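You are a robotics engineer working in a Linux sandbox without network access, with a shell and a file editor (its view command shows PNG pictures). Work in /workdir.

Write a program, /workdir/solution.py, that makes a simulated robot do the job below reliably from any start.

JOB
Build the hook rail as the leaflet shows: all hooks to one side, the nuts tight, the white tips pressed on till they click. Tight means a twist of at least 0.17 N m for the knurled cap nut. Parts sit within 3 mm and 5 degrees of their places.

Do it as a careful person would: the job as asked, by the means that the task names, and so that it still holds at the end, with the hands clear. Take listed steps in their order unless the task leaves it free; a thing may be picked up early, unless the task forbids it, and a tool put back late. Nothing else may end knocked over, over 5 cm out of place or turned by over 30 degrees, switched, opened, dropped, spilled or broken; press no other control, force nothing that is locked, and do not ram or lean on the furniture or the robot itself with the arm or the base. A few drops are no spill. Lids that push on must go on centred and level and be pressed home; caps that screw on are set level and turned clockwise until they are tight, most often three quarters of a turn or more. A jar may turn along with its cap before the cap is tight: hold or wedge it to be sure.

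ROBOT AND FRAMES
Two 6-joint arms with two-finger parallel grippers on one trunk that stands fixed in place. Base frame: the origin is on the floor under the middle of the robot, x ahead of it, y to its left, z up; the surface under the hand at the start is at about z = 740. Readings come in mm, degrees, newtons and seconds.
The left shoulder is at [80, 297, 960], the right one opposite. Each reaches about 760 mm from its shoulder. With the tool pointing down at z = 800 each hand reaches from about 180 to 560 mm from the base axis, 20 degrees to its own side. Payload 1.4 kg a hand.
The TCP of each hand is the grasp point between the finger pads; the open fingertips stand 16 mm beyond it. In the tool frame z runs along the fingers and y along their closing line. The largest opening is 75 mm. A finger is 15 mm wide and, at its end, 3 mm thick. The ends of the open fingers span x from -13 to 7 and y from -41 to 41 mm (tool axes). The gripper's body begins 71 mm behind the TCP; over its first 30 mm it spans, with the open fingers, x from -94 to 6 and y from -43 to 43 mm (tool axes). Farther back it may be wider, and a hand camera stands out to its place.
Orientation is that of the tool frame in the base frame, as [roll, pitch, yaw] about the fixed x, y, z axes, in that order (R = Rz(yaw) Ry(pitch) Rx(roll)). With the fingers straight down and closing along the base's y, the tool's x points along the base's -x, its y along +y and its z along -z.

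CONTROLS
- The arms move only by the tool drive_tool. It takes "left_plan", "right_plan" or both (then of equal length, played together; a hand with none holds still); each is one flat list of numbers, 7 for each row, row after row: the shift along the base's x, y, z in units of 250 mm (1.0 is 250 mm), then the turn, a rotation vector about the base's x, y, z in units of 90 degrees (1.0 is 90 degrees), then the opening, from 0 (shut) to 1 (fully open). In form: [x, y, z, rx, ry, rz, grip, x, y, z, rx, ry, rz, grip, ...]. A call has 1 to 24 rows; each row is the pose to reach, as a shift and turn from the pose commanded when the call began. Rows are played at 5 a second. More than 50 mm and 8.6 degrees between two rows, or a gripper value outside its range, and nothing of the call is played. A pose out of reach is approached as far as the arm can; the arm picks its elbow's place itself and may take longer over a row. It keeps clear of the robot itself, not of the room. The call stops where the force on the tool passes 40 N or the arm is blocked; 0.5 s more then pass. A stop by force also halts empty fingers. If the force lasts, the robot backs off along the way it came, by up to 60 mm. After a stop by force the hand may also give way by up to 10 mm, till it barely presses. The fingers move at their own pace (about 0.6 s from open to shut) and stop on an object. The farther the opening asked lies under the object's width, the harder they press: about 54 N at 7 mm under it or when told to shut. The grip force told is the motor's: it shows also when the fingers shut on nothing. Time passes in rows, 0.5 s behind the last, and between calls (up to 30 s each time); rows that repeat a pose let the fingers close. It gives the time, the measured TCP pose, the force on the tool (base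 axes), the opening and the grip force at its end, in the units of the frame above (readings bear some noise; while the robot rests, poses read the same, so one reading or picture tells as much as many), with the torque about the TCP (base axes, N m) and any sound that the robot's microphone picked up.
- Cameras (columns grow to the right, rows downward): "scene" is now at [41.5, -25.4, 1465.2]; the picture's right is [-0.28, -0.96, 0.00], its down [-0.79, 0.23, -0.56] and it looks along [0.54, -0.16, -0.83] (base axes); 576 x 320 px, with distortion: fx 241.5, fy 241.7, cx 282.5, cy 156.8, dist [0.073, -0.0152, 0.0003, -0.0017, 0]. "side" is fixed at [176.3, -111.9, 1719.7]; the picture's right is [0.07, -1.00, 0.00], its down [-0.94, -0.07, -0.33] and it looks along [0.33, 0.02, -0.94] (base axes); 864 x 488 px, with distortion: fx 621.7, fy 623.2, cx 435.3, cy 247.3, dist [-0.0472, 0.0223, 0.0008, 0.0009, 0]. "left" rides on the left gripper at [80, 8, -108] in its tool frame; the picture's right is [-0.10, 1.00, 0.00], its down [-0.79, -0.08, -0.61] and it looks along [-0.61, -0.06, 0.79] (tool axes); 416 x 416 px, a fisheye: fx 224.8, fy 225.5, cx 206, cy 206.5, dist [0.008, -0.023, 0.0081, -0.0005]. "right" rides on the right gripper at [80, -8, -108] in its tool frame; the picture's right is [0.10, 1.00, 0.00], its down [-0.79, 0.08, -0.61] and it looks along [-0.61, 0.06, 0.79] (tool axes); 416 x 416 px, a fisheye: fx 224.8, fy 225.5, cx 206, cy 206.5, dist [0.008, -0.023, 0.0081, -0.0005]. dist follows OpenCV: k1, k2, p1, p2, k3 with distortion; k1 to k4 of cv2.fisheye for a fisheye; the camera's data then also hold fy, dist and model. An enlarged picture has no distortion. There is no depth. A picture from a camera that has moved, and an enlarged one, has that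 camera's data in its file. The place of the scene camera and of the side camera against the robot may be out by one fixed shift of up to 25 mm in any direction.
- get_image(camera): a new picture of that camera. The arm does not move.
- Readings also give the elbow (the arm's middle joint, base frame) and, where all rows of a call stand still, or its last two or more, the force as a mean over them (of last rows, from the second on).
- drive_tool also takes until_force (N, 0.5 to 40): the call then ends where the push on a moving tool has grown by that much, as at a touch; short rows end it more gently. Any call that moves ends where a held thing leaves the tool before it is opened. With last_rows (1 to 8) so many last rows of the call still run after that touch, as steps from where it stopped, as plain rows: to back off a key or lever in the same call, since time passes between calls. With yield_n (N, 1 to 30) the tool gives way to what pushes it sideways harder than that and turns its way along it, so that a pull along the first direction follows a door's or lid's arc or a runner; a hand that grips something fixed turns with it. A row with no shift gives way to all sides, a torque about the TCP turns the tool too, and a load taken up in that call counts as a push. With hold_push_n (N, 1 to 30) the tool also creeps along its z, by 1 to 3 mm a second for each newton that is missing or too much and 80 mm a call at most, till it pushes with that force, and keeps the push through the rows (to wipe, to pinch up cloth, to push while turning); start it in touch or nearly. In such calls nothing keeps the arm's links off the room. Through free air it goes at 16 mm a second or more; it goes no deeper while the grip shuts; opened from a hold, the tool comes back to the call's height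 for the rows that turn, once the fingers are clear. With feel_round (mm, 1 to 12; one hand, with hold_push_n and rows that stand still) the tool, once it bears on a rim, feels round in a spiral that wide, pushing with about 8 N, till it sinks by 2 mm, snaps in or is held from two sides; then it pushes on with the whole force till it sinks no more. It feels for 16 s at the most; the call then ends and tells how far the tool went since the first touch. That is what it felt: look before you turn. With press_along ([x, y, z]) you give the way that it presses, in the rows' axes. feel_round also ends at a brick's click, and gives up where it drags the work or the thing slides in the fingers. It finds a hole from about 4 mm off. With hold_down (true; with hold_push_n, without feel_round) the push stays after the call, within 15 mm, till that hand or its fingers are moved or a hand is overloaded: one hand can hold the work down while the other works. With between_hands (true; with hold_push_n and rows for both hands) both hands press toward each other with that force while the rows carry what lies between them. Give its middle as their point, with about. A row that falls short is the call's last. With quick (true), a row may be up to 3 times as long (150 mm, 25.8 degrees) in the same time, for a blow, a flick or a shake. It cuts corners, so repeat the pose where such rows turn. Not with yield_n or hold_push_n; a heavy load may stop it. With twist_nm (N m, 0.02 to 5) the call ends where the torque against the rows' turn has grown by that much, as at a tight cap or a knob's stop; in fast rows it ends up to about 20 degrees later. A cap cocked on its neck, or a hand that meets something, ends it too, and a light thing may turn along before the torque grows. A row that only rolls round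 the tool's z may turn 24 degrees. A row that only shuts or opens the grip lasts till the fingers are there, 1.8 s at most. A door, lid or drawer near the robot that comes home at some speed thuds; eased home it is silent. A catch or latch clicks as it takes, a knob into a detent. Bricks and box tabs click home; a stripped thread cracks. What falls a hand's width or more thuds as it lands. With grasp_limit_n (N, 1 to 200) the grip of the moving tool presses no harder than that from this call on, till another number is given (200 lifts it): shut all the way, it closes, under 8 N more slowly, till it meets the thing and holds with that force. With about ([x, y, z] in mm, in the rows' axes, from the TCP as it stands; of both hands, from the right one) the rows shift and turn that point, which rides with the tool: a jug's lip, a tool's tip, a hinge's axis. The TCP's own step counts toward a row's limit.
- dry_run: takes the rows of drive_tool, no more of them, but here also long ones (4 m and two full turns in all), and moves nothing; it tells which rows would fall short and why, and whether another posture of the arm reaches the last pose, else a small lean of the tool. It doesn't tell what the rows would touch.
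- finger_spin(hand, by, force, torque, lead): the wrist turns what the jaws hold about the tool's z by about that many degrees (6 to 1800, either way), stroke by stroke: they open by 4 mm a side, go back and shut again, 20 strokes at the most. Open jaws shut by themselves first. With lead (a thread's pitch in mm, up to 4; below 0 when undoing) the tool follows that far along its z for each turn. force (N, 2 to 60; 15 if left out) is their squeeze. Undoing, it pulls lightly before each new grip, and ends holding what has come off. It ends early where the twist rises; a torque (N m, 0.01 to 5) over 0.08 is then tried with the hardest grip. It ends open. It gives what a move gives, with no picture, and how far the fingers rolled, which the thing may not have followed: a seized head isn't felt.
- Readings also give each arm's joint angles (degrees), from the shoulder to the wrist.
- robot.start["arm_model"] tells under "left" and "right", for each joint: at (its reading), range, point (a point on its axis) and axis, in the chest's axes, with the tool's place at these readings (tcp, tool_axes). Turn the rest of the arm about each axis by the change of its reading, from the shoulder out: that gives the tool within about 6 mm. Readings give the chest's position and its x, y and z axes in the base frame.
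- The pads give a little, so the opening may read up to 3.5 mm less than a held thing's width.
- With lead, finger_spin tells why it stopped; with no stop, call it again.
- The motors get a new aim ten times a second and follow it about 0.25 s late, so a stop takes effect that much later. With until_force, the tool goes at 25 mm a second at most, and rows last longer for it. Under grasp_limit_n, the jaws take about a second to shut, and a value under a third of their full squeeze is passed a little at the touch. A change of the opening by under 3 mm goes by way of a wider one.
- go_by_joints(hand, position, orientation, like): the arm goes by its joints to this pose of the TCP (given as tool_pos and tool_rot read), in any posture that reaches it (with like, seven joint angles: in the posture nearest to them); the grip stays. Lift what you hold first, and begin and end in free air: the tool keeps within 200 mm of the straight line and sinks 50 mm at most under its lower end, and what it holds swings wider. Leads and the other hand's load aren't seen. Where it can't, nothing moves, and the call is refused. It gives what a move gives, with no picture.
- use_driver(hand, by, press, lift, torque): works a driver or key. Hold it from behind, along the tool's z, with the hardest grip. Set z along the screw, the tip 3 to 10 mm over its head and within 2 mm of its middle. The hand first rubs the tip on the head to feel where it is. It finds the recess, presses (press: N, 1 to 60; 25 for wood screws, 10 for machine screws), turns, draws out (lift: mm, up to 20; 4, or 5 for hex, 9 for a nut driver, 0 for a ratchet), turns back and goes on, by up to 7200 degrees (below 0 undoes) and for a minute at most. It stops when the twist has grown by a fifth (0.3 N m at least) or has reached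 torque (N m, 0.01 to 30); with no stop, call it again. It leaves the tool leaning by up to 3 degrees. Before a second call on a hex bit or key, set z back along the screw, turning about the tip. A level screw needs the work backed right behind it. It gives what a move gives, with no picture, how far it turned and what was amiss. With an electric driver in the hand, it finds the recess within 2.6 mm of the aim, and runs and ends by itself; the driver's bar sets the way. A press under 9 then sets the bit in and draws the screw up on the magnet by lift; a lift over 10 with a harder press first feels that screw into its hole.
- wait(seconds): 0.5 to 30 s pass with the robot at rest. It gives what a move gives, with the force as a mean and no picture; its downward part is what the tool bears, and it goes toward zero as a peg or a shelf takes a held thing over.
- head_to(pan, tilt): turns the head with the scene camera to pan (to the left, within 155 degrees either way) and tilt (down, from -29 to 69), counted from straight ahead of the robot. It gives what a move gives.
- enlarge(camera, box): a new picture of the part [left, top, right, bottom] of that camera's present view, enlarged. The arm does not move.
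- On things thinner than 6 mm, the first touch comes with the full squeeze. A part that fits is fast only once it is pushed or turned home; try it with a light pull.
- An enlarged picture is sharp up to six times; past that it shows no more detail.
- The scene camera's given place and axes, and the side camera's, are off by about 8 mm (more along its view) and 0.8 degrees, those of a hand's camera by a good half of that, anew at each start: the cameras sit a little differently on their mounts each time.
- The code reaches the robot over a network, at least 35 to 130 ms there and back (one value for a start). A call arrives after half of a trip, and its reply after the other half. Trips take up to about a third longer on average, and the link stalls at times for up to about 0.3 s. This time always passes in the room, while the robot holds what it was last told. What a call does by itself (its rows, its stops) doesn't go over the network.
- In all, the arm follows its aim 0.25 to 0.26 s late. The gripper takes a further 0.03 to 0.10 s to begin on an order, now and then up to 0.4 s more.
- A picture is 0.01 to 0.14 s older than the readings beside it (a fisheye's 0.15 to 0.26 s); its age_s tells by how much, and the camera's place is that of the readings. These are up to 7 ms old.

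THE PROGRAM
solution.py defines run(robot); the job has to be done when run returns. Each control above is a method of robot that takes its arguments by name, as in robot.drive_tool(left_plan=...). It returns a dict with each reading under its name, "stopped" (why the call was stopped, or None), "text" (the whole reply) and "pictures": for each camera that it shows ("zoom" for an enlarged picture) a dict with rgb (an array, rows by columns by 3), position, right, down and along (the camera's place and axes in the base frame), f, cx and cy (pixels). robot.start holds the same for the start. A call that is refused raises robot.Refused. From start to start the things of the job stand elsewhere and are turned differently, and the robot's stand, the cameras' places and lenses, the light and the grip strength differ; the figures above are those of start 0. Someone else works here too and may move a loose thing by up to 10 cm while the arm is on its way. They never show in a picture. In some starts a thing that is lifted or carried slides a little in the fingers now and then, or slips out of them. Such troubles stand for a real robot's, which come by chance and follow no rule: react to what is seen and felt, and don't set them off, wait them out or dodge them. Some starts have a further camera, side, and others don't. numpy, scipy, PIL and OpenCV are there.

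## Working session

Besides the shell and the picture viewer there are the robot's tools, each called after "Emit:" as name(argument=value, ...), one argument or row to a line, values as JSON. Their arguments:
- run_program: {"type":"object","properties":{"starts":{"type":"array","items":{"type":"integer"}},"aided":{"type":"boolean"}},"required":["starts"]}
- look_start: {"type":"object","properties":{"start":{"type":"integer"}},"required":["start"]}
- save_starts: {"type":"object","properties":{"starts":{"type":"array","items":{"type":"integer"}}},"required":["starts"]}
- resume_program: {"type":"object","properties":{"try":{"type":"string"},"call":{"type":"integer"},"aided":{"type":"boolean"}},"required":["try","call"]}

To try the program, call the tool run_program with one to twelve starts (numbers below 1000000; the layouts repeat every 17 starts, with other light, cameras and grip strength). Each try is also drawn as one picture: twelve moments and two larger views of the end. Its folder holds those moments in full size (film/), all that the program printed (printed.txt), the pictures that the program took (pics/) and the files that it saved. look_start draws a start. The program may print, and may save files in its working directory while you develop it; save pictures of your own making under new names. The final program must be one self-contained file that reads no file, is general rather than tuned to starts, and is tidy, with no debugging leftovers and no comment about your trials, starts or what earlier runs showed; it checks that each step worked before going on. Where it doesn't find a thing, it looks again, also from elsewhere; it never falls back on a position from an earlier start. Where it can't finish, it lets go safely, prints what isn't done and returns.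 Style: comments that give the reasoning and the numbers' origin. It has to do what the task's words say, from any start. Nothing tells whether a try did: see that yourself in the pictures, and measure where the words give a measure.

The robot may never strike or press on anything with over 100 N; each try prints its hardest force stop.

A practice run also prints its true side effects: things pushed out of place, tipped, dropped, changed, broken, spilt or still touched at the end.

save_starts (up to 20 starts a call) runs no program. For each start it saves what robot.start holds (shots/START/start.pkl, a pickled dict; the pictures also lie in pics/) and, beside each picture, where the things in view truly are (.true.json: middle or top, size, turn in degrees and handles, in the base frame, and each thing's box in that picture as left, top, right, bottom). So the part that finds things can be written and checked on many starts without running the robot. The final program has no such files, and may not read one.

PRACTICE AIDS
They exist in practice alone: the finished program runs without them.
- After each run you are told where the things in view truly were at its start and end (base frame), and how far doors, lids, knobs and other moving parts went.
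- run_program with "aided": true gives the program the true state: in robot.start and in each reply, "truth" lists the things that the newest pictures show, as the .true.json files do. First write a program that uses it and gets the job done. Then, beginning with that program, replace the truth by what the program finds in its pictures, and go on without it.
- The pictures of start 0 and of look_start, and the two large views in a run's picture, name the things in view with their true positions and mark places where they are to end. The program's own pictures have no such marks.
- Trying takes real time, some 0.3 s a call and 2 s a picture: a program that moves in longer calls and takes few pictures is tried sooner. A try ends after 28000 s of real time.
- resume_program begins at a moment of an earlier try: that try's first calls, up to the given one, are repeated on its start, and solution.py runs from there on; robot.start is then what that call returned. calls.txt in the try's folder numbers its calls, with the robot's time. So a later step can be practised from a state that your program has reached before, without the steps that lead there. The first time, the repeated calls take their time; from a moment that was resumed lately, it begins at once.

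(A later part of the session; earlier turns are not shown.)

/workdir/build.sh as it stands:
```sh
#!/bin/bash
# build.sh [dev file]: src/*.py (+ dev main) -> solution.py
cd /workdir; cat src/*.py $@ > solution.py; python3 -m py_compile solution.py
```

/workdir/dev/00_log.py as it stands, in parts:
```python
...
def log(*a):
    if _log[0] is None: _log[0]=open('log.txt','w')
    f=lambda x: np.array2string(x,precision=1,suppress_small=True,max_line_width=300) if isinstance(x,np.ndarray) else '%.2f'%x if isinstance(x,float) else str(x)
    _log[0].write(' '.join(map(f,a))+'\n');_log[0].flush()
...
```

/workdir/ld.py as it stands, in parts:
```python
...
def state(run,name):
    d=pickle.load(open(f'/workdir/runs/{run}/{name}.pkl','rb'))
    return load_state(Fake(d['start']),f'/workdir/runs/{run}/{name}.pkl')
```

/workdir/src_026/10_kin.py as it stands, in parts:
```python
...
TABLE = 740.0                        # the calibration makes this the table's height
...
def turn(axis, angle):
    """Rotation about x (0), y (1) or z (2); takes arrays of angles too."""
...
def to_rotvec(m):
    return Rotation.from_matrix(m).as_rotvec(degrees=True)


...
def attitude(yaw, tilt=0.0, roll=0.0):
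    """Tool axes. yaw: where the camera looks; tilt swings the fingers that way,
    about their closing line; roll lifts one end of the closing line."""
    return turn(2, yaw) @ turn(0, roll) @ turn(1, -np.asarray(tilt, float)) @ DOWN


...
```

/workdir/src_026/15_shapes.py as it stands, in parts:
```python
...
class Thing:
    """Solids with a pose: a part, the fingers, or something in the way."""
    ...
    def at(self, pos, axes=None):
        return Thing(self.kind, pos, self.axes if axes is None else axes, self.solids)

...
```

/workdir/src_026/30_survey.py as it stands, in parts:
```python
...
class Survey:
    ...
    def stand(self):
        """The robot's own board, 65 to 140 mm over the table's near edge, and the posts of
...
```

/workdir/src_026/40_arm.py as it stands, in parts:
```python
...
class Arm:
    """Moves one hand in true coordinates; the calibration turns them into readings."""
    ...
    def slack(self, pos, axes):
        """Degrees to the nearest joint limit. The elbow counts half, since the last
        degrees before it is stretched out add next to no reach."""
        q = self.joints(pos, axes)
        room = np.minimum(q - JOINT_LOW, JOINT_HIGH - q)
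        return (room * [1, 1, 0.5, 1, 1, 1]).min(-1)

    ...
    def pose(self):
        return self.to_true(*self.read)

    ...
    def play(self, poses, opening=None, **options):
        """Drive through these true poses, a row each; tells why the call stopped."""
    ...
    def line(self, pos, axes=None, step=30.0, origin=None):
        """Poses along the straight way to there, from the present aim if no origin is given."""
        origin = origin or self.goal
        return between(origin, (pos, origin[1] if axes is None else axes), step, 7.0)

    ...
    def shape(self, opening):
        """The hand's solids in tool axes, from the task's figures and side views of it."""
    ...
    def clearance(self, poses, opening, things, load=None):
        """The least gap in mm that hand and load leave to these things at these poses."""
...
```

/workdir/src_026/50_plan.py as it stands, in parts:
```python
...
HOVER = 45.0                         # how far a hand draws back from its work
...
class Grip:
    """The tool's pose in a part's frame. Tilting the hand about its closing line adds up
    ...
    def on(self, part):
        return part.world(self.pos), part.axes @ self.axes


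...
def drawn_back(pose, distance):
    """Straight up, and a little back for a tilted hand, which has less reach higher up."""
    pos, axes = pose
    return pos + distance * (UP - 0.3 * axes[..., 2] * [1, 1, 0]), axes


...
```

```bash
cd /workdir; cat dev/e7.py; cat tplan.py ld.py lib.py; ls runs/026_start44 | head -20
```

```text
def run(robot):
    A=Arm(robot,'right')
    def go(poses):
        way=[A.aim]
        for e in poses: way+=between(way[-1],e,ROW_SHIFT,ROW_TURN)
        pos,axes=(np.array(c) for c in zip(*way[:25]))
        rows=np.c_[(pos[1:]-pos[0])/250,to_rotvec(axes[1:]@axes[0].T)/90,np.ones(len(pos)-1)]
        A.note(robot.drive_tool(right_plan=rows.ravel().tolist()));A.aim=pos[-1],axes[-1]
        r=A.reply;print(len(rows),r['stopped'],[l for l in r['text'].split('\n') if not l.startswith(('left_','right_','chest','head','time'))][:4],(A.read[0]-A.aim[0]).round(1),to_rotvec(A.read[1]@A.aim[1].T).round(1),r['right_joint angles'],[k for k in r if not k.startswith(('left','right'))])
    go([(np.array([380.,-300,900]),attitude(0))])
    go([(np.array([380.,-300,900]),attitude(0,-20)),(np.array([380.,-300,900]),attitude(0,-45)),(np.array([380.,-300,900]),attitude(0,0))])
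    go([A.aim])
    A.aim=A.read
    go([(np.array([380.,-300,900]),attitude(0))])
    go([(np.array([560.,-300,900]),attitude(0)),(np.array([380.,-300,900]),attitude(0))])
    go([A.aim])
from ld import *
import time
from multiprocessing import Pool
def world(run):
    tiles=tiles_of(run)
    start=pickle.load(open(run+'/data.pkl','rb'))['start'] if '007' in run else pickle.load(open(run+'/cal.pkl','rb'))['start']
    P=Job(Fake(start))
    def hm():
        e=Survey(tiles).strip('plate',62,TABLE).pos[2]-TABLE
        for t in tiles: t.pos=t.pos-UP*e
        return Survey(tiles)
    P.head_map=hm;P.survey()
    if '007' in run: off=pickle.load(open('/tmp/worlds.pkl','rb'))[int(run.split('start')[1])]['off']
    else: off=pickle.load(open(run+'/cal.pkl','rb'))['arms']['right']['errors'][6:9]
    P.right.errors[6:9]=P.left.errors[6:9]=off;P.doubtful=[]
    return P
from tmap import tiles_of
def go(run):
    P=world(run);t0=time.time();res=run[5:]
    for kind in SEAT_HEIGHTS:
        out=[]
        for seat in seats(kind):
            tg=P.on_plate(seat);txt=''
            if not any(p.sort==kind for p in P.loose): out.append('-');P.fitted.append(tg);continue
            for n in range(4):
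                try: part,A,g,s,end=P.next_move(tg)
                except Setback: txt+='NONE'+str(P.doubtful[0].pos.round());P.doubtful=[];break
                m='' if P.margin==MARGINS[0] else '!%.1f'%P.margin
                P.loose.remove(part)
                if norm(end.pos-tg.pos)<1: P.hand=A;txt+=('F' if A is P.right else 'LEFT')+'%d'%g.tilt+('(%d,%d)'%(g.turned,g.roll) if kind=='bar' or g.turned%180 else '')+m;break
                txt+='%s%s%s%d%s>'%(A.side[0],'p'*(g.hold=='prong'),'N'*(part.kind!=kind),g.tilt,m);P.loose.append(end)
            if kind=='nut':
                g,a,b=P.spanner(tg.at(tg.pos+7*UP));txt+='[%d:%d]'%(g.tilt,a-b)
            P.fitted.append(tg);out.append(txt)
        res+=' | '+kind+' '+' '.join(out)
    return res+' %ds'%(time.time()-t0)
if __name__=='__main__':
    runs=sys.argv[1:] or sorted(glob.glob('runs/007_*'))+[d for d in sorted(glob.glob('runs/022_*')) if glob.glob(d+'/cal.pkl')]
    for r in Pool(2).imap(go,runs): print(r,flush=True)
from lib import *
exec(open('dev/00_log.py').read().replace('def log(','def _log_(').replace('def show(','def _show_('))
def state(run,name):
    d=pickle.load(open(f'/workdir/runs/{run}/{name}.pkl','rb'))
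    return load_state(Fake(d['start']),f'/workdir/runs/{run}/{name}.pkl')
import glob,pickle,json,sys
for f in sorted(glob.glob('/workdir/src/*.py')): exec(compile(open(f).read(),f,'exec'))
from PIL import Image
class Fake:
    def __init__(s,start): s.start=start
def load_pic(png):
    d=json.load(open(png[:-4]+'.json'));d['rgb']=np.array(Image.open(png).convert('RGB'));return d
def sheet(ims,cols,out='/workdir/pics/m.png',scale=1):
    ims=[cv2.resize(np.ascontiguousarray(i),None,fx=scale,fy=scale,interpolation=cv2.INTER_AREA if scale<1 else cv2.INTER_CUBIC) for i in ims]
    h=max(i.shape[0] for i in ims);w=max(i.shape[1] for i in ims)
    W=np.zeros((h*((len(ims)+cols-1)//cols),w*min(cols,len(ims)),3),np.uint8)
    for k,i in enumerate(ims): W[h*(k//cols):h*(k//cols)+i.shape[0],w*(k%cols):w*(k%cols)+i.shape[1]]=i
    Image.fromarray(W).save(out)
def draw(view,things,cover=(),gamma=.7,text='',step=.8,up=1):
    im=(255*(view.rgb/255.)**gamma).astype(np.uint8)
    if up!=1: im=cv2.resize(im,None,fx=up,fy=up,interpolation=cv2.INTER_CUBIC)
    for t in things:
        for x,y in (outline(view,t,step,cover)[1]+.5)*up-.5:
            im[int(round(y)),int(round(x))]=(255,0,0)
    cv2.putText(im,text,(3,14),0,.45,(0,255,255),1)
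    return im
np.set_printoptions(linewidth=200,suppress=True)
def tune(D,shape,p0,steps,rounds=3):
    """D: [views, thing, spread, cover]; joint Gauss-Newton by coordinate probing"""
    p=np.array(p0,float);steps=np.array(steps,float)
    def ev(p,keep=False):
        S=shape(p);c=0
        for e in D:
            r=refine(e[0],Thing(e[1].kind,e[1].pos,e[1].axes,S),e[2],cover=e[3]);c+=getattr(r,'soft',0)
            if keep: e[1]=r
        return c/len(D)
    for k in range(rounds):
        ev(p,True);c0=ev(p)
        for i in range(len(p)):
            for sg in (1,-1):
                moved=False
                while True:
                    q=p.copy();q[i]+=sg*steps[i];c=ev(q)
                    if c<=c0: break
                    p,c0,moved=q,c,True
                if moved: break
        print(k,p.round(2),round(c0,4),flush=True);steps*=.55
    ev(p,True)
    return p
def log(*a): pass
def show(*a,**k): pass
def load_view(f):
    d,th,cov=pickle.load(open(f,'rb'));v=View.__new__(View);v.__dict__.update(d)
    return v,[Thing(*t) for t in th if t[0] in SHAPES],cov
bar.pkl
cal.pkl
calls.txt
film
film.png
hook.pkl
log.txt
nut.pkl
pics
printed.txt
solution.py
spacer.pkl
v000_map.jpg
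v000_map.pkl
v001_fingers.jpg
v001_fingers.pkl
v002_fingers.jpg
v002_fingers.pkl
v003_plate.jpg
v003_plate.pkl
```

```bash
cd /workdir && grep -n "== \|SETBACK\|STOP\|route\|survey" runs/026_start44/log.txt | tail -60 | cut -c1-260; tail -5 runs/026_start44/calls.txt | cut -c1-200; grep -n -i "short\|reach" runs/026_start44/calls.txt | cut -c1-400 | head
```

```text
489:== sweep [630. 400. 740.] left []
490:SETBACK no tip is to be found 1371.00
491:  route 1 48.32
493:survey 1371.00  doubtful  [ 402.1 -174.   739.3]
495:survey 1371.00  doubtful  [ 402.1 -174.   739.3]
496:  route 1 24.90
498:== sweep [ 210. -300.  740.] right [('nut', array([ 187., -245.,  740.]))]
499:  route 1 13.71
501:  route 1 13.58
503:== examine nut [ 186.7 -244.8  740. ] right 1432.20
518:== relay tip -40 0.00 0.00 tip right 0.30 [ 190.1 -241.   741. ] [ 280. -100.  740.] 108.84 1432.20
519:  route 12 7.65
522:STOP right a row fell short [ 205.1 -243.4  805.3] [ 0.8 -0.7 -1.1]
523:STOP right a row fell short [ 205.1 -243.4  805.4] [ 1.7  0.  -1.8]
524:SETBACK the right hand was stopped on its way 1459.50
525:  route 1 18.74
527:survey 1466.30  doubtful tip 190 -241, [ 402.1 -174.   739.3]
528:  route 1 17.51
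530:  route 1 13.34
532:== examine tip [ 190.1 -241.   740. ] right 1483.20
546:== relay tip -40 0.00 0.00 tip right 0.30 [ 190.1 -241.   740.8] [ 280. -100.  740.] 108.84 1483.20
547:  route 12 -10.18
548:STOP right a row fell short [ 221.  -250.2  811.2] [ 0.5  0.2 -0.1]
549:SETBACK the right hand was stopped on its way 1504.00
550:  route 1 18.74
552:survey 1510.70  doubtful tip 190 -241, tip 312 -45, tip 308 -219, tip 311 -131, [ 389.9 -171.4  739.3]
553:  route 3 27.13
555:  route 3 27.76
557:== examine tip [ 190.1 -241.   740. ] right 1529.00
571:  route 3 27.70
573:  route 1 28.99
575:== examine tip [312.1 -44.7 740. ] right 1546.10
596:  route 3 22.45
598:  route 1 12.74
600:== examine tip [ 307.9 -218.6  740. ] right 1578.10
617:  route 3 23.41
619:  route 1 18.61
621:== examine tip [ 310.7 -130.7  740. ] right 1611.40
643:== relay lying tip 0 180 0.00 lying tip right 2.50 [ 309.1 -128.3  742. ] [280.  40. 740.] -121.65 1611.40
644:  route 1 15.86
650:SETBACK the fingers missed a lying tip 1652.70
651:  route 3 16.27
653:survey 1660.40 lying tip 309 -44, tip 190 -241, doubtful lying tip 309 -128, tip 307 -220, [ 389.9 -171.4  739.3]
654:  route 3 25.66
656:  route 1 10.26
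658:== examine lying tip [ 308.9 -128.3  740. ] right 1678.30
679:  route 3 27.02
681:  route 1 12.83
683:== examine tip [ 307.3 -220.   740. ] right 1713.50
704:== relay lying tip 0 180 0.00 lying tip right 2.50 [ 305.1 -215.6  743.1] [ 440. -420.  740.] 158.35 1713.50
705:  route 1 12.71
711:SETBACK the fingers missed a lying tip 1755.40
712:  route 3 18.74
714:survey 1762.10 lying tip 309 -44, lying tip 309 -131, tip 190 -241, doubtful lying tip 305 -216, [ 389.9 -171.4  739.3]
715:  route 1 12.32
717:  route 1 12.15
719:== examine lying tip [ 304.8 -215.6  740. ] right 1778.00
739:== relay lying tip -20 90 0.00 tip ends right 2.50 [ 305.4 -215.2  742.2] [ 340. -420.  740.] -121.65 1778.00
740:  route 3 11.44
745:SETBACK the fingers met something beside a lying tip 1821.70
974 1816.4 s enlarge
975 1817.5 s drive_tool
976 1820.5 s drive_tool
977 1820.5 s enlarge
978 1821.7 s drive_tool
```

```bash
cd /workdir && sed -n 440,490p runs/026_start44/log.txt | cut -c1-220 | grep -v "^     "; ls runs/026_start44/film | head -20; ls shots | head -30
```

```text
  route 1 54.40
  settle [ 2.5  1.5 -1.4] [ 0.1  0.2 -0. ]
== sweep [210. 140. 740.] left []
  route 1 34.86
  settle [ 0.9  0.5 -0.3] [ 0.3 -0.2 -0.2]
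== sweep [210. 360. 740.] left []
  route 1 35.14
  settle [ 0.4 -0.2  0.5] [-0.  -0.2  0.1]
== sweep [420. 360. 740.] left []
  route 1 116.15
  settle [ 0.  -0.4 -0. ] [-0.2 -0.1  0.1]
== sweep [420. 140. 740.] left []
  route 1 48.32
  route 1 22.26
  settle [ 0.9 -0.   1.3] [ 0.2 -0.1  0.2]
== sweep [420. -80. 740.] right []
  route 1 58.73
  settle [0.9 0.2 0.9] [0.1 0.1 0.1]
== sweep [ 420. -300.  740.] right []
  route 1 64.91
  settle [ 0.2 -0.2 -0.1] [-0.   0.  -0.1]
== sweep [ 420. -520.  740.] right []
  route 1 75.89
  settle [-0.4  0.  -0.7] [-0.1 -0.1 -0.1]
== sweep [ 420. -740.  740.] right []
  route 1 53.92
  settle [-0.8  0.5 -1.7] [0.4 0.3 0. ]
== sweep [ 630. -650.  740.] right []
  route 1 38.73
  settle [-1.1  0.5 -1.7] [0.2 0.1 0.1]
== sweep [ 630. -430.  740.] right [('spacer', array([ 463., -510.,  740.]))]
  route 1 42.63
  settle [ 1.6 -0.4  1.6] [-0.  -0.4 -0. ]
  route 1 44.07
  settle [ 0.6 -0.5  1.2] [ 0.1 -0.1  0.2]
== examine spacer [ 462.7 -509.8  740. ] right 1365.40
  found 0 [] [] []
  route 1 18.74
  route 1 53.73
  settle [ 0.4 -0.4  0.2] [-0.1 -0.1  0.2]
== sweep [630. 230. 740.] left [('spacer', array([700., 129., 740.]))]
  route 1 38.04
  settle [ 0.1  0.3 -0.7] [ 0.2 -0.1  0.1]
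  route 1 38.04
  settle [ 0.1  0.9 -0.5] [0.  0.1 0. ]
== examine spacer [699.6 129.3 740. ] left 1371.00
  found 0 [] [] []
  route 1 46.84
  settle [-0.4 -0.7 -1.6] [-0.   0.2 -0.2]
== sweep [630. 400. 740.] left []
SETBACK no tip is to be found 1371.00
00_0s.png
01_49s.png
02_101s.png
03_207s.png
04_327s.png
05_506s.png
06_695s.png
07_859s.png
08_1060s.png
09_1407s.png
10_1604s.png
11_1822s.png
0
1
10
11
12
13
14
15
16
2
3
4
5
6
7
8
9
```

View /workdir/runs/026_start44/film.png

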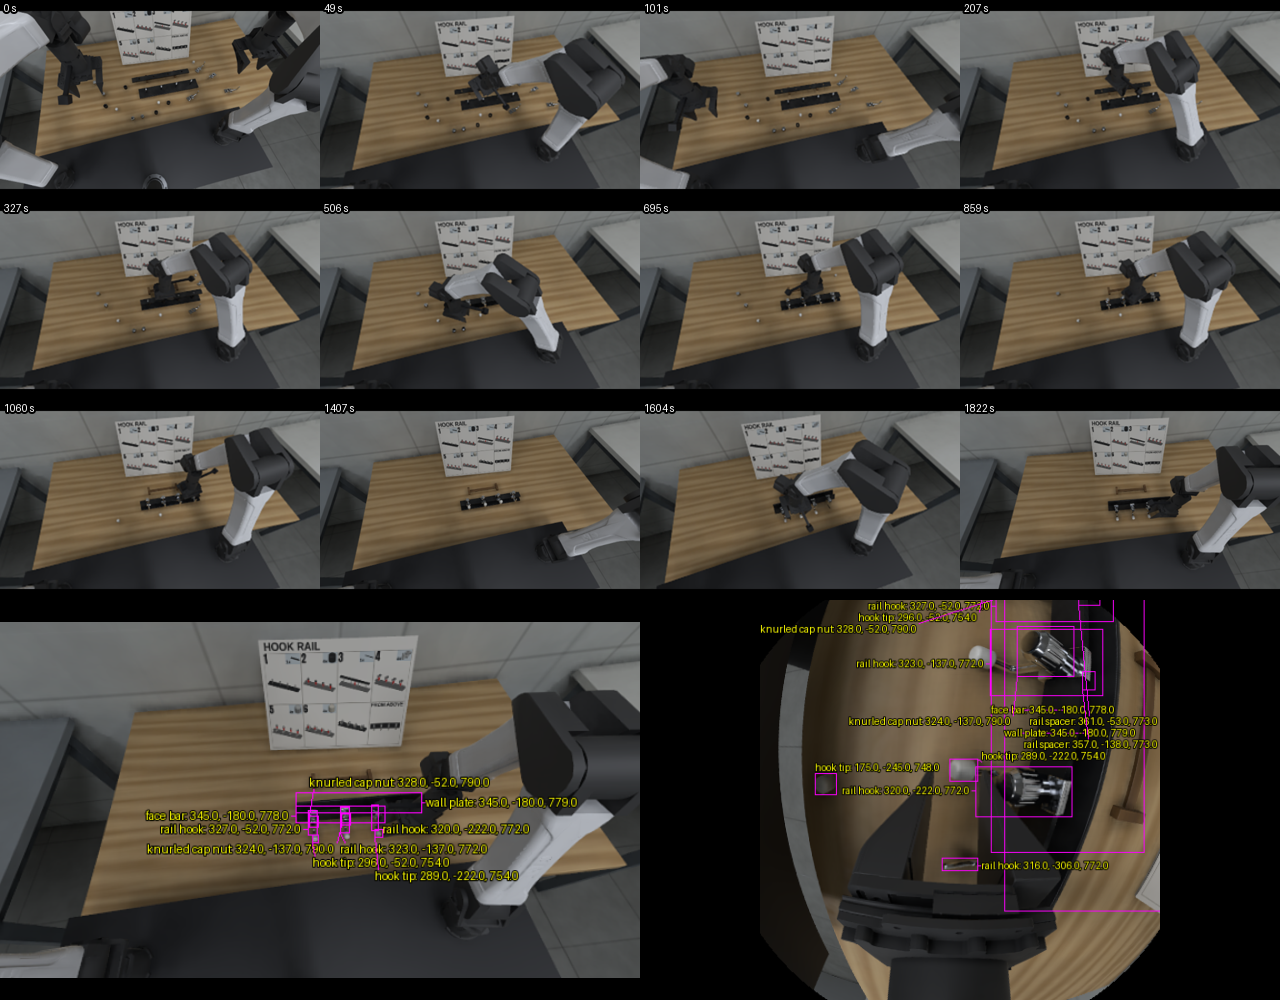

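```bash
cd /workdir && ls shots/10 shots/10/pics 2>/dev/null | head -20; python3 - <<'E'
import json,glob
for s in range(17):
    seen={}
    for f in glob.glob(f'shots/{s}/**/*.true.json',recursive=True):
        d=json.load(open(f))
        L=d if isinstance(d,list) else d.get('things',d)
        for t in L:
            p=t.get('middle') or t.get('top')
            seen[(t['name'],tuple(p))]=1
    near=sorted(seen,key=lambda k:k[1][0])[:3]
    print(s,[(n,[round(x) for x in p[:2]]) for n,p in near])
E
```

```text
shots/10:
pics
start.pkl

shots/10/pics:
000_left.json
000_left.png
000_left.true.json
000_right.json
000_right.png
000_right.true.json
000_scene.json
000_scene.png
000_scene.true.json
000_side.json
000_side.png
000_side.true.jsonTraceback (most recent call last):
  File "<stdin>", line 9, in <module>
TypeError: 'NoneType' object is not iterable
```

```bash
cd /workdir && cat > /tmp/t1.py <<'E'
import sys;sys.path.insert(0,'/workdir')
from ld import *
J=state('026_start44','nut');A=J.right
print(A.errors.round(1),A.base,J.stand.solids[0].corners.max(0),J.plate.pos)
tip=Thing('tip',(190.1,-241,740))
for name,fitted in (('rail',J.fitted),('bare',[])):
  J.fitted=fitted
  print(name)
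  for tilt,roll in [(t,0) for t in (-20,-25,-30,-35,-40,-44,40,48,56)]+[(t,r) for t in (0,-15,15,-25,30) for r in (10,-10,20,-20,28,-28)]:
    g=Grip('tip',tilt,0,roll);out=[]
    for yaw in range(-180,180,10):
        place=tip.at(tip.pos,turn(2,yaw));pose=g.on(place)
        sl=min(A.slack(*pose),A.slack(*drawn_back(pose,HOVER)))
        if sl<0: continue
        way=[drawn_back(pose,mm) for mm in (0,15,HOVER)]
        cb=A.clearance(way,g.opening,[J.stand]);cr=A.clearance(way,g.opening,[J.plate]+J.fitted)
        h=[(pose[0]+s.corners@pose[1].T)[:,2].min()-TABLE for s in A.shape(g.opening)]
        if cb>0 and cr>0: out.append('%d:s%.0f b%.0f r%.0f t%.0f'%(yaw,sl,cb,cr,min(h[2:])))
    if out: print('  ',tilt,roll,' | '.join(out))
E
OMP_NUM_THREADS=1 python3 /tmp/t1.py
```

```text
[ 0.1  0.8  0.1 -3.7  0.5  0.5  9.7  4.8  7.2 -0.5 -1.1  0.2 -0.5  1.2  0.3] [  60.1 -299.9  960.1] [174.0385527 470.        885.       ] [ 402.46619405 -171.32334131  739.29178296]
rail
   -30 0 -50:s10 b2 r11 t13
   -35 0 -50:s12 b2 r14 t10
   -40 0 -50:s14 b2 r2 t7
   -44 0 -60:s14 b0 r11 t3 | -50:s16 b3 r0 t3 | 60:s22 b1 r6 t3
   0 20 70:s9 b1 r44 t19 | 80:s10 b2 r42 t19 | 90:s10 b3 r41 t19
   0 -20 -90:s7 b3 r38 t19 | -80:s8 b2 r38 t19 | -70:s9 b1 r38 t19
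   0 28 60:s12 b4 r26 t15 | 70:s13 b5 r24 t15 | 80:s13 b6 r22 t15 | 90:s13 b6 r21 t15
   0 -28 -90:s11 b6 r18 t15 | -80:s12 b5 r18 t15 | -70:s13 b5 r18 t15
   -15 20 50:s14 b4 r19 t13 | 60:s14 b4 r18 t13 | 70:s14 b3 r17 t13 | 80:s14 b4 r17 t13
   -15 -20 -80:s9 b4 r18 t13 | -70:s10 b4 r17 t13 | -60:s11 b3 r17 t13
   -15 28 40:s16 b5 r4 t9 | 50:s16 b6 r3 t9 | 60:s17 b5 r2 t9 | 70:s17 b5 r1 t9 | 80:s17 b6 r0 t9
   -15 -28 -90:s11 b4 r5 t9 | -80:s12 b6 r0 t9
   15 20 90:s8 b2 r50 t18
   15 -20 -90:s9 b2 r41 t18
   15 28 70:s9 b3 r35 t14 | 80:s11 b5 r32 t14 | 90:s12 b6 r29 t14 | 100:s12 b6 r27 t14 | 110:s13 b2 r25 t14
   15 -28 -110:s3 b2 r20 t14 | -100:s9 b6 r21 t14 | -90:s13 b6 r21 t14 | -80:s13 b5 r22 t14
   -25 10 50:s16 b3 r5 t12 | 60:s16 b3 r5 t12
   -25 -10 -60:s10 b1 r8 t12 | -50:s11 b0 r7 t12
   -25 20 80:s17 b4 r13 t8
   -25 -20 -80:s10 b4 r25 t8 | -70:s12 b3 r2 t8
   -25 -28 -80:s13 b6 r13 t4
   30 20 100:s8 b4 r36 t16 | 110:s10 b1 r32 t16
   30 28 80:s9 b2 r24 t12 | 90:s11 b5 r20 t12 | 100:s12 b6 r17 t12 | 110:s13 b7 r14 t12 | 120:s12 b6 r12 t12 | 130:s7 b3 r10 t12
   30 -28 -90:s3 b6 r9 t12
bare
   -30 0 -50:s10 b2 r36 t13 | -40:s12 b2 r13 t13 | -30:s14 b2 r6 t13 | -20:s15 b2 r5 t13 | -10:s16 b2 r4 t13 | 0:s17 b2 r3 t13 | 10:s18 b2 r3 t13 | 20:s18 b2 r8 t13 | 30:s18 b2 r9 t13 | 40:s17 b3 r18 t13 | 50:s17 b1 r38 t13
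   -35 0 -50:s12 b2 r36 t10 | -40:s14 b4 r13 t10 | -10:s18 b4 r0 t10 | 20:s20 b4 r5 t10 | 30:s20 b5 r1 t10 | 40:s20 b4 r14 t10 | 50:s19 b2 r35 t10
   -40 0 -50:s14 b2 r22 t7 | -40:s16 b4 r15 t7 | 20:s22 b7 r3 t7 | 40:s22 b4 r10 t7 | 50:s21 b2 r17 t7
   -44 0 -60:s14 b0 r11 t3 | -50:s16 b3 r7 t3 | -40:s18 b4 r6 t3 | 40:s21 b4 r2 t3 | 50:s22 b2 r5 t3 | 60:s22 b1 r28 t3
   0 20 70:s9 b1 r54 t19 | 80:s10 b2 r52 t19 | 90:s10 b3 r51 t19
   0 -20 -90:s7 b3 r48 t19 | -80:s8 b2 r48 t19 | -70:s9 b1 r48 t19
   0 28 60:s12 b4 r36 t15 | 70:s13 b5 r34 t15 | 80:s13 b6 r32 t15 | 90:s13 b6 r35 t15
   0 -28 -90:s11 b6 r28 t15 | -80:s12 b5 r28 t15 | -70:s13 b5 r28 t15
   -15 20 50:s14 b4 r29 t13 | 60:s14 b4 r28 t13 | 70:s14 b3 r30 t13 | 80:s14 b4 r42 t13
   -15 -20 -80:s9 b4 r33 t13 | -70:s10 b4 r27 t13 | -60:s11 b3 r27 t13
   -15 28 40:s16 b5 r14 t9 | 50:s16 b6 r13 t9 | 60:s17 b5 r12 t9 | 70:s17 b5 r17 t9 | 80:s17 b6 r25 t9 | 90:s16 b4 r41 t9
   -15 -28 -90:s11 b4 r36 t9 | -80:s12 b6 r16 t9 | -70:s14 b5 r10 t9 | -60:s15 b5 r10 t9 | -50:s16 b5 r10 t9
   15 20 90:s8 b2 r60 t18
   15 -20 -90:s9 b2 r51 t18
   15 28 70:s9 b3 r45 t14 | 80:s11 b5 r42 t14 | 90:s12 b6 r39 t14 | 100:s12 b6 r37 t14 | 110:s13 b2 r35 t14
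   15 -28 -110:s3 b2 r30 t14 | -100:s9 b6 r31 t14 | -90:s13 b6 r31 t14 | -80:s13 b5 r32 t14
   -25 10 50:s16 b3 r21 t12 | 60:s16 b3 r36 t12
   -25 -10 -60:s10 b1 r30 t12 | -50:s11 b0 r17 t12
   -25 20 30:s17 b5 r5 t8 | 40:s18 b5 r4 t8 | 50:s18 b4 r11 t8 | 60:s18 b4 r16 t8 | 70:s17 b3 r31 t8 | 80:s17 b4 r51 t8
   -25 -20 -80:s10 b4 r54 t8 | -70:s12 b3 r29 t8 | -60:s13 b4 r7 t8 | -50:s15 b4 r3 t8 | -40:s16 b4 r3 t8
   -25 28 50:s20 b6 r4 t4 | 60:s20 b5 r4 t4 | 70:s20 b6 r14 t4 | 80:s19 b6 r34 t4
   -25 -28 -80:s13 b6 r38 t4 | -70:s15 b5 r13 t4 | -40:s19 b7 r2 t4
   30 20 100:s8 b4 r46 t16 | 110:s10 b1 r42 t16
   30 28 80:s9 b2 r34 t12 | 90:s11 b5 r30 t12 | 100:s12 b6 r27 t12 | 110:s13 b7 r24 t12 | 120:s12 b6 r22 t12 | 130:s7 b3 r20 t12
   30 -28 -90:s3 b6 r39 t12
```

```bash
cd /workdir && cat > dev/e8.py <<'E'

def run(robot):
    A=Arm(robot,'right')
    A.play(A.line(np.array([330.,-300,880]),attitude(0)),opening=29)
    def test(pos,axes,verbose=False):
        way=[drawn_back((pos,axes),60),(pos,axes)]
        rows=[np.r_[(p-A.aim[0])/250,to_rotvec(a@A.aim[1].T)/90,29/75] for p,a in way]
        r=robot.dry_run(right_plan=np.ravel(rows).tolist())
        if verbose: log({k:v for k,v in r.items() if k not in('pictures','text')});log(r['text'])
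        return r['text']
    tip=Thing('tip',(175,-245,740))
    n=0
    for tilt,roll,yaw in [(-40,0,-50),(-30,0,-50),(-30,0,0),(-30,0,30),(-35,0,20),(-40,0,0),(-40,0,20),(0,20,90),(0,-20,-90),(0,28,90),(0,-28,-90),(0,35,90),(0,-35,-90),(-15,20,70),(-15,28,60),(15,28,100),(0,0,90),(0,0,0)]:
        g=Grip('tip',tilt,0,roll)
        for dx in (0,8,16,30):
            t=test(*g.on(tip.at(tip.pos+[dx,0,0],turn(2,yaw))),verbose=n<2);n+=1
            log(tilt,roll,yaw,dx,t[:420].replace('\n',' / '))
E
./build.sh dev/00_log.py dev/e8.py; python3 - <<'E'
import json
d=json.load(open('/workdir/shots/10/pics/000_side.true.json'));print(str(d)[:900])
E
```

```text
{'time_s': 0.0, 'things': [{'name': 'wall plate', 'centre': [387.0, -180.0, 768.0], 'size': [340.0, 60.0, 56.0], 'yaw': -92.0, 'tilt': 0, 'foot_top_z': [740.0, 796.0], 'box': [427, 203, 570, 339]}, {'name': 'face bar', 'centre': [475.0, -157.0, 757.0], 'size': [340.0, 30.0, 6.0], 'yaw': -92.0, 'tilt': 0, 'foot_top_z': [754.0, 760.0], 'box': [468, 190, 597, 300]}, {'name': 'rail spacer', 'centre': [299.0, -156.0, 748.0], 'size': [20.0, 20.0, 16.0], 'yaw': -25.0, 'tilt': 0, 'foot_top_z': [740.0, 756.0], 'box': [431, 267, 444, 282]}, {'name': 'rail hook', 'centre': [305.0, -296.0, 760.0], 'size': [22.0, 70.0, 40.0], 'yaw': 18.0, 'tilt': 0, 'foot_top_z': [740.0, 780.0], 'box': [466, 312, 510, 336]}, {'name': 'rail spacer', 'centre': [451.0, 57.0, 748.0], 'size': [20.0, 20.0, 16.0], 'yaw': 91.0, 'tilt': 0, 'foot_top_z': [740.0, 756.0], 'box': [444, 185, 454, 196]}, {'name': 'rail hook', 'cent
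```

Emit:
run_program(
  starts=[44],
)

```text
start 44: the program ran to its end; ended at 6 s after 73 calls; force stops 0; side effects: none; picture: runs/027_start44/film.png
truly, at the start (base frame, mm): wall plate middle [387.0, -180.0, 768.0], turned -92.0 degrees; face bar middle [475.0, -157.0, 757.0], turned -92.0 degrees; rail spacer middle [299.0, -156.0, 748.0], turned -25.0 degrees; rail hook middle [305.0, -296.0, 760.0], turned 18.0 degrees; rail spacer middle [451.0, 57.0, 748.0], turned 91.0 degrees; rail hook middle [400.0, -445.0, 760.0], turned -155.0 degrees; rail spacer middle [261.0, -77.0, 748.0], turned -14.0 degrees; rail hook middle [474.0, -405.0, 760.0], turned 30.0 degrees; rail spacer middle [361.0, 175.0, 748.0], turned -159.0 degrees; rail hook middle [289.0, -514.0, 760.0], turned -7.0 degrees; knurled cap nut middle [520.0, 220.0, 751.0], turned 173.0 degrees; hook tip middle [175.0, -245.0, 748.0], turned 93.0 degrees; knurled cap nut middle [258.0, 46.0, 751.0], turned 4.0 degrees; hook tip middle [314.0, -104.0, 748.0], turned 53.0 degrees; knurled cap nut middle [256.0, -3.0, 751.0], turned 135.0 degrees; hook tip middle [330.0, 121.0, 748.0], turned -171.0 degrees
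truly, at the end (base frame, mm): wall plate middle [387.0, -180.0, 768.0], turned -92.0 degrees; face bar middle [475.0, -157.0, 757.0], turned -92.0 degrees; rail spacer middle [299.0, -156.0, 748.0], turned -25.0 degrees; rail hook middle [305.0, -296.0, 760.0], turned 18.0 degrees; rail spacer middle [451.0, 57.0, 748.0], turned 91.0 degrees; rail hook middle [400.0, -445.0, 760.0], turned -155.0 degrees; rail spacer middle [261.0, -77.0, 748.0], turned -14.0 degrees; rail hook middle [474.0, -405.0, 760.0], turned 30.0 degrees; rail spacer middle [361.0, 175.0, 748.0], turned -159.0 degrees; rail hook middle [289.0, -514.0, 760.0], turned -7.0 degrees; knurled cap nut middle [520.0, 220.0, 751.0], turned 173.0 degrees; hook tip middle [175.0, -245.0, 748.0], turned 93.0 degrees; knurled cap nut middle [258.0, 46.0, 751.0], turned 4.0 degrees; hook tip middle [314.0, -104.0, 748.0], turned 53.0 degrees; knurled cap nut middle [256.0, -3.0, 751.0], turned 135.0 degrees; hook tip middle [330.0, 121.0, 748.0], turned -171.0 degrees
```

```bash
cd /workdir && cut -c1-400 runs/027_start44/log.txt | head -90
```

```text
{'stopped': None, 'right hand would fall short': "row 1, 2 (row 1: the arm would meet the robot's body; short by 4.0 mm and 1.0 degrees; another posture of the arm reaches the last pose)"}
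right hand would fall short: row 1, 2 (row 1: the arm would meet the robot's body; short by 4.0 mm and 1.0 degrees; another posture of the arm reaches the last pose)
-40 0 -50 0 right hand would fall short: row 1, 2 (row 1: the arm would meet the robot's body; short by 4.0 mm and 1.0 degrees; another posture of the arm reaches the last pose)
{'stopped': None, 'every row is in reach': ''}
every row is in reach
-40 0 -50 8 every row is in reach
-40 0 -50 16 every row is in reach
-40 0 -50 30 every row is in reach
-30 0 -50 0 right hand would fall short: row 1, 2 (row 1: the arm would meet the robot's body; short by 4.0 mm and 1.0 degrees; no clear posture reaches the last pose from here; it does with the tool turned by [-8.0, 10.0, 8.0] degrees about the base axes)
-30 0 -50 8 every row is in reach
-30 0 -50 16 every row is in reach
-30 0 -50 30 every row is in reach
-30 0 0 0 every row is in reach
-30 0 0 8 every row is in reach
-30 0 0 16 every row is in reach
-30 0 0 30 every row is in reach
-30 0 30 0 right hand would fall short: row 2 (row 2: the arm would meet the robot's body; short by 54.0 mm and 0.0 degrees; another posture of the arm reaches the last pose)
-30 0 30 8 every row is in reach
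-30 0 30 16 every row is in reach
-30 0 30 30 every row is in reach
-35 0 20 0 every row is in reach
-35 0 20 8 every row is in reach
-35 0 20 16 every row is in reach
-35 0 20 30 every row is in reach
-40 0 0 0 every row is in reach
-40 0 0 8 every row is in reach
-40 0 0 16 every row is in reach
-40 0 0 30 every row is in reach
-40 0 20 0 every row is in reach
-40 0 20 8 every row is in reach
-40 0 20 16 every row is in reach
-40 0 20 30 every row is in reach
0 20 90 0 right hand would fall short: row 2 (row 2: the arm would meet the robot's body; short by 58.0 mm and 0.0 degrees; no clear posture reaches the last pose from here; it does with the tool turned by [-10.0, 11.0, 4.0] degrees about the base axes)
0 20 90 8 every row is in reach
0 20 90 16 every row is in reach
0 20 90 30 every row is in reach
0 -20 -90 0 right hand would fall short: row 2 (row 2: the arm would meet the robot's body; short by 58.0 mm and 0.0 degrees; no clear posture reaches the last pose from here; it does with the tool turned by [0.0, 15.0, 0.0] degrees about the base axes)
0 -20 -90 8 every row is in reach
0 -20 -90 16 every row is in reach
0 -20 -90 30 every row is in reach
0 28 90 0 every row is in reach
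0 28 90 8 every row is in reach
0 28 90 16 every row is in reach
0 28 90 30 every row is in reach
0 -28 -90 0 every row is in reach
0 -28 -90 8 every row is in reach
0 -28 -90 16 every row is in reach
0 -28 -90 30 every row is in reach
0 35 90 0 every row is in reach
0 35 90 8 every row is in reach
0 35 90 16 every row is in reach
0 35 90 30 every row is in reach
0 -35 -90 0 every row is in reach
0 -35 -90 8 every row is in reach
0 -35 -90 16 every row is in reach
0 -35 -90 30 every row is in reach
-15 20 70 0 right hand would fall short: row 2 (row 2: the arm would meet the robot's body; short by 58.0 mm and 0.0 degrees; another posture of the arm reaches the last pose)
-15 20 70 8 every row is in reach
-15 20 70 16 every row is in reach
-15 20 70 30 every row is in reach
-15 28 60 0 every row is in reach
-15 28 60 8 every row is in reach
-15 28 60 16 every row is in reach
-15 28 60 30 every row is in reach
15 28 100 0 every row is in reach
15 28 100 8 every row is in reach
15 28 100 16 every row is in reach
15 28 100 30 every row is in reach
0 0 90 0 right hand would fall short: row 1, 2 (row 1: the arm would meet the robot's body; short by 22.0 mm and 11.0 degrees; no clear posture reaches the last pose from here)
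0 0 90 8 right hand would fall short: row 1, 2 (row 1: the arm would meet the robot's body; short by 14.0 mm and 8.0 degrees; no clear posture reaches the last pose from here; it does with the tool turned by [0.0, 30.0, 0.0] degrees about the base axes)
0 0 90 16 right hand would fall short: row 1, 2 (row 1: the arm would meet the robot's body; short by 6.0 mm and 3.0 degrees; no clear posture reaches the last pose from here; it does with the tool turned by [0.0, 15.0, 0.0] degrees about the base axes)
0 0 90 30 right hand would fall short: row 2 (row 2: the arm would meet the robot's body; short by 30.0 mm and 0.0 degrees; no clear posture reaches the last pose from here; it does with the tool turned by [-11.0, 11.0, 0.0] degrees about the base axes)
0 0 0 0 right hand would fall short: row 1, 2 (row 1: the arm would meet the robot's body; short by 55.0 mm and 0.0 degrees; no clear posture reaches the last pose from here; it does with the tool turned by [-11.0, 11.0, 0.0] degrees about the base axes)
0 0 0 8 right hand would fall short: row 1, 2 (row 1: the arm would meet the robot's body; short by 46.0 mm and 0.0 degrees; no clear posture reaches the last pose from here; it does with the tool turned by [-11.0, 11.0, 0.0] degrees about the base axes)
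0 0 0 16 right hand would fall short: row 1, 2 (row 1: the arm would meet the robot's body; short by 35.0 mm and 0.0 degrees; no clear posture reaches the last pose from here; it does with the tool turned by [-11.0, 11.0, 0.0] degrees about the base axes)
0 0 0 30 right hand would fall short: row 1, 2 (row 1: the arm would meet the robot's body; short by 18.0 mm and 0.0 degrees; another posture of the arm reaches the last pose)
```

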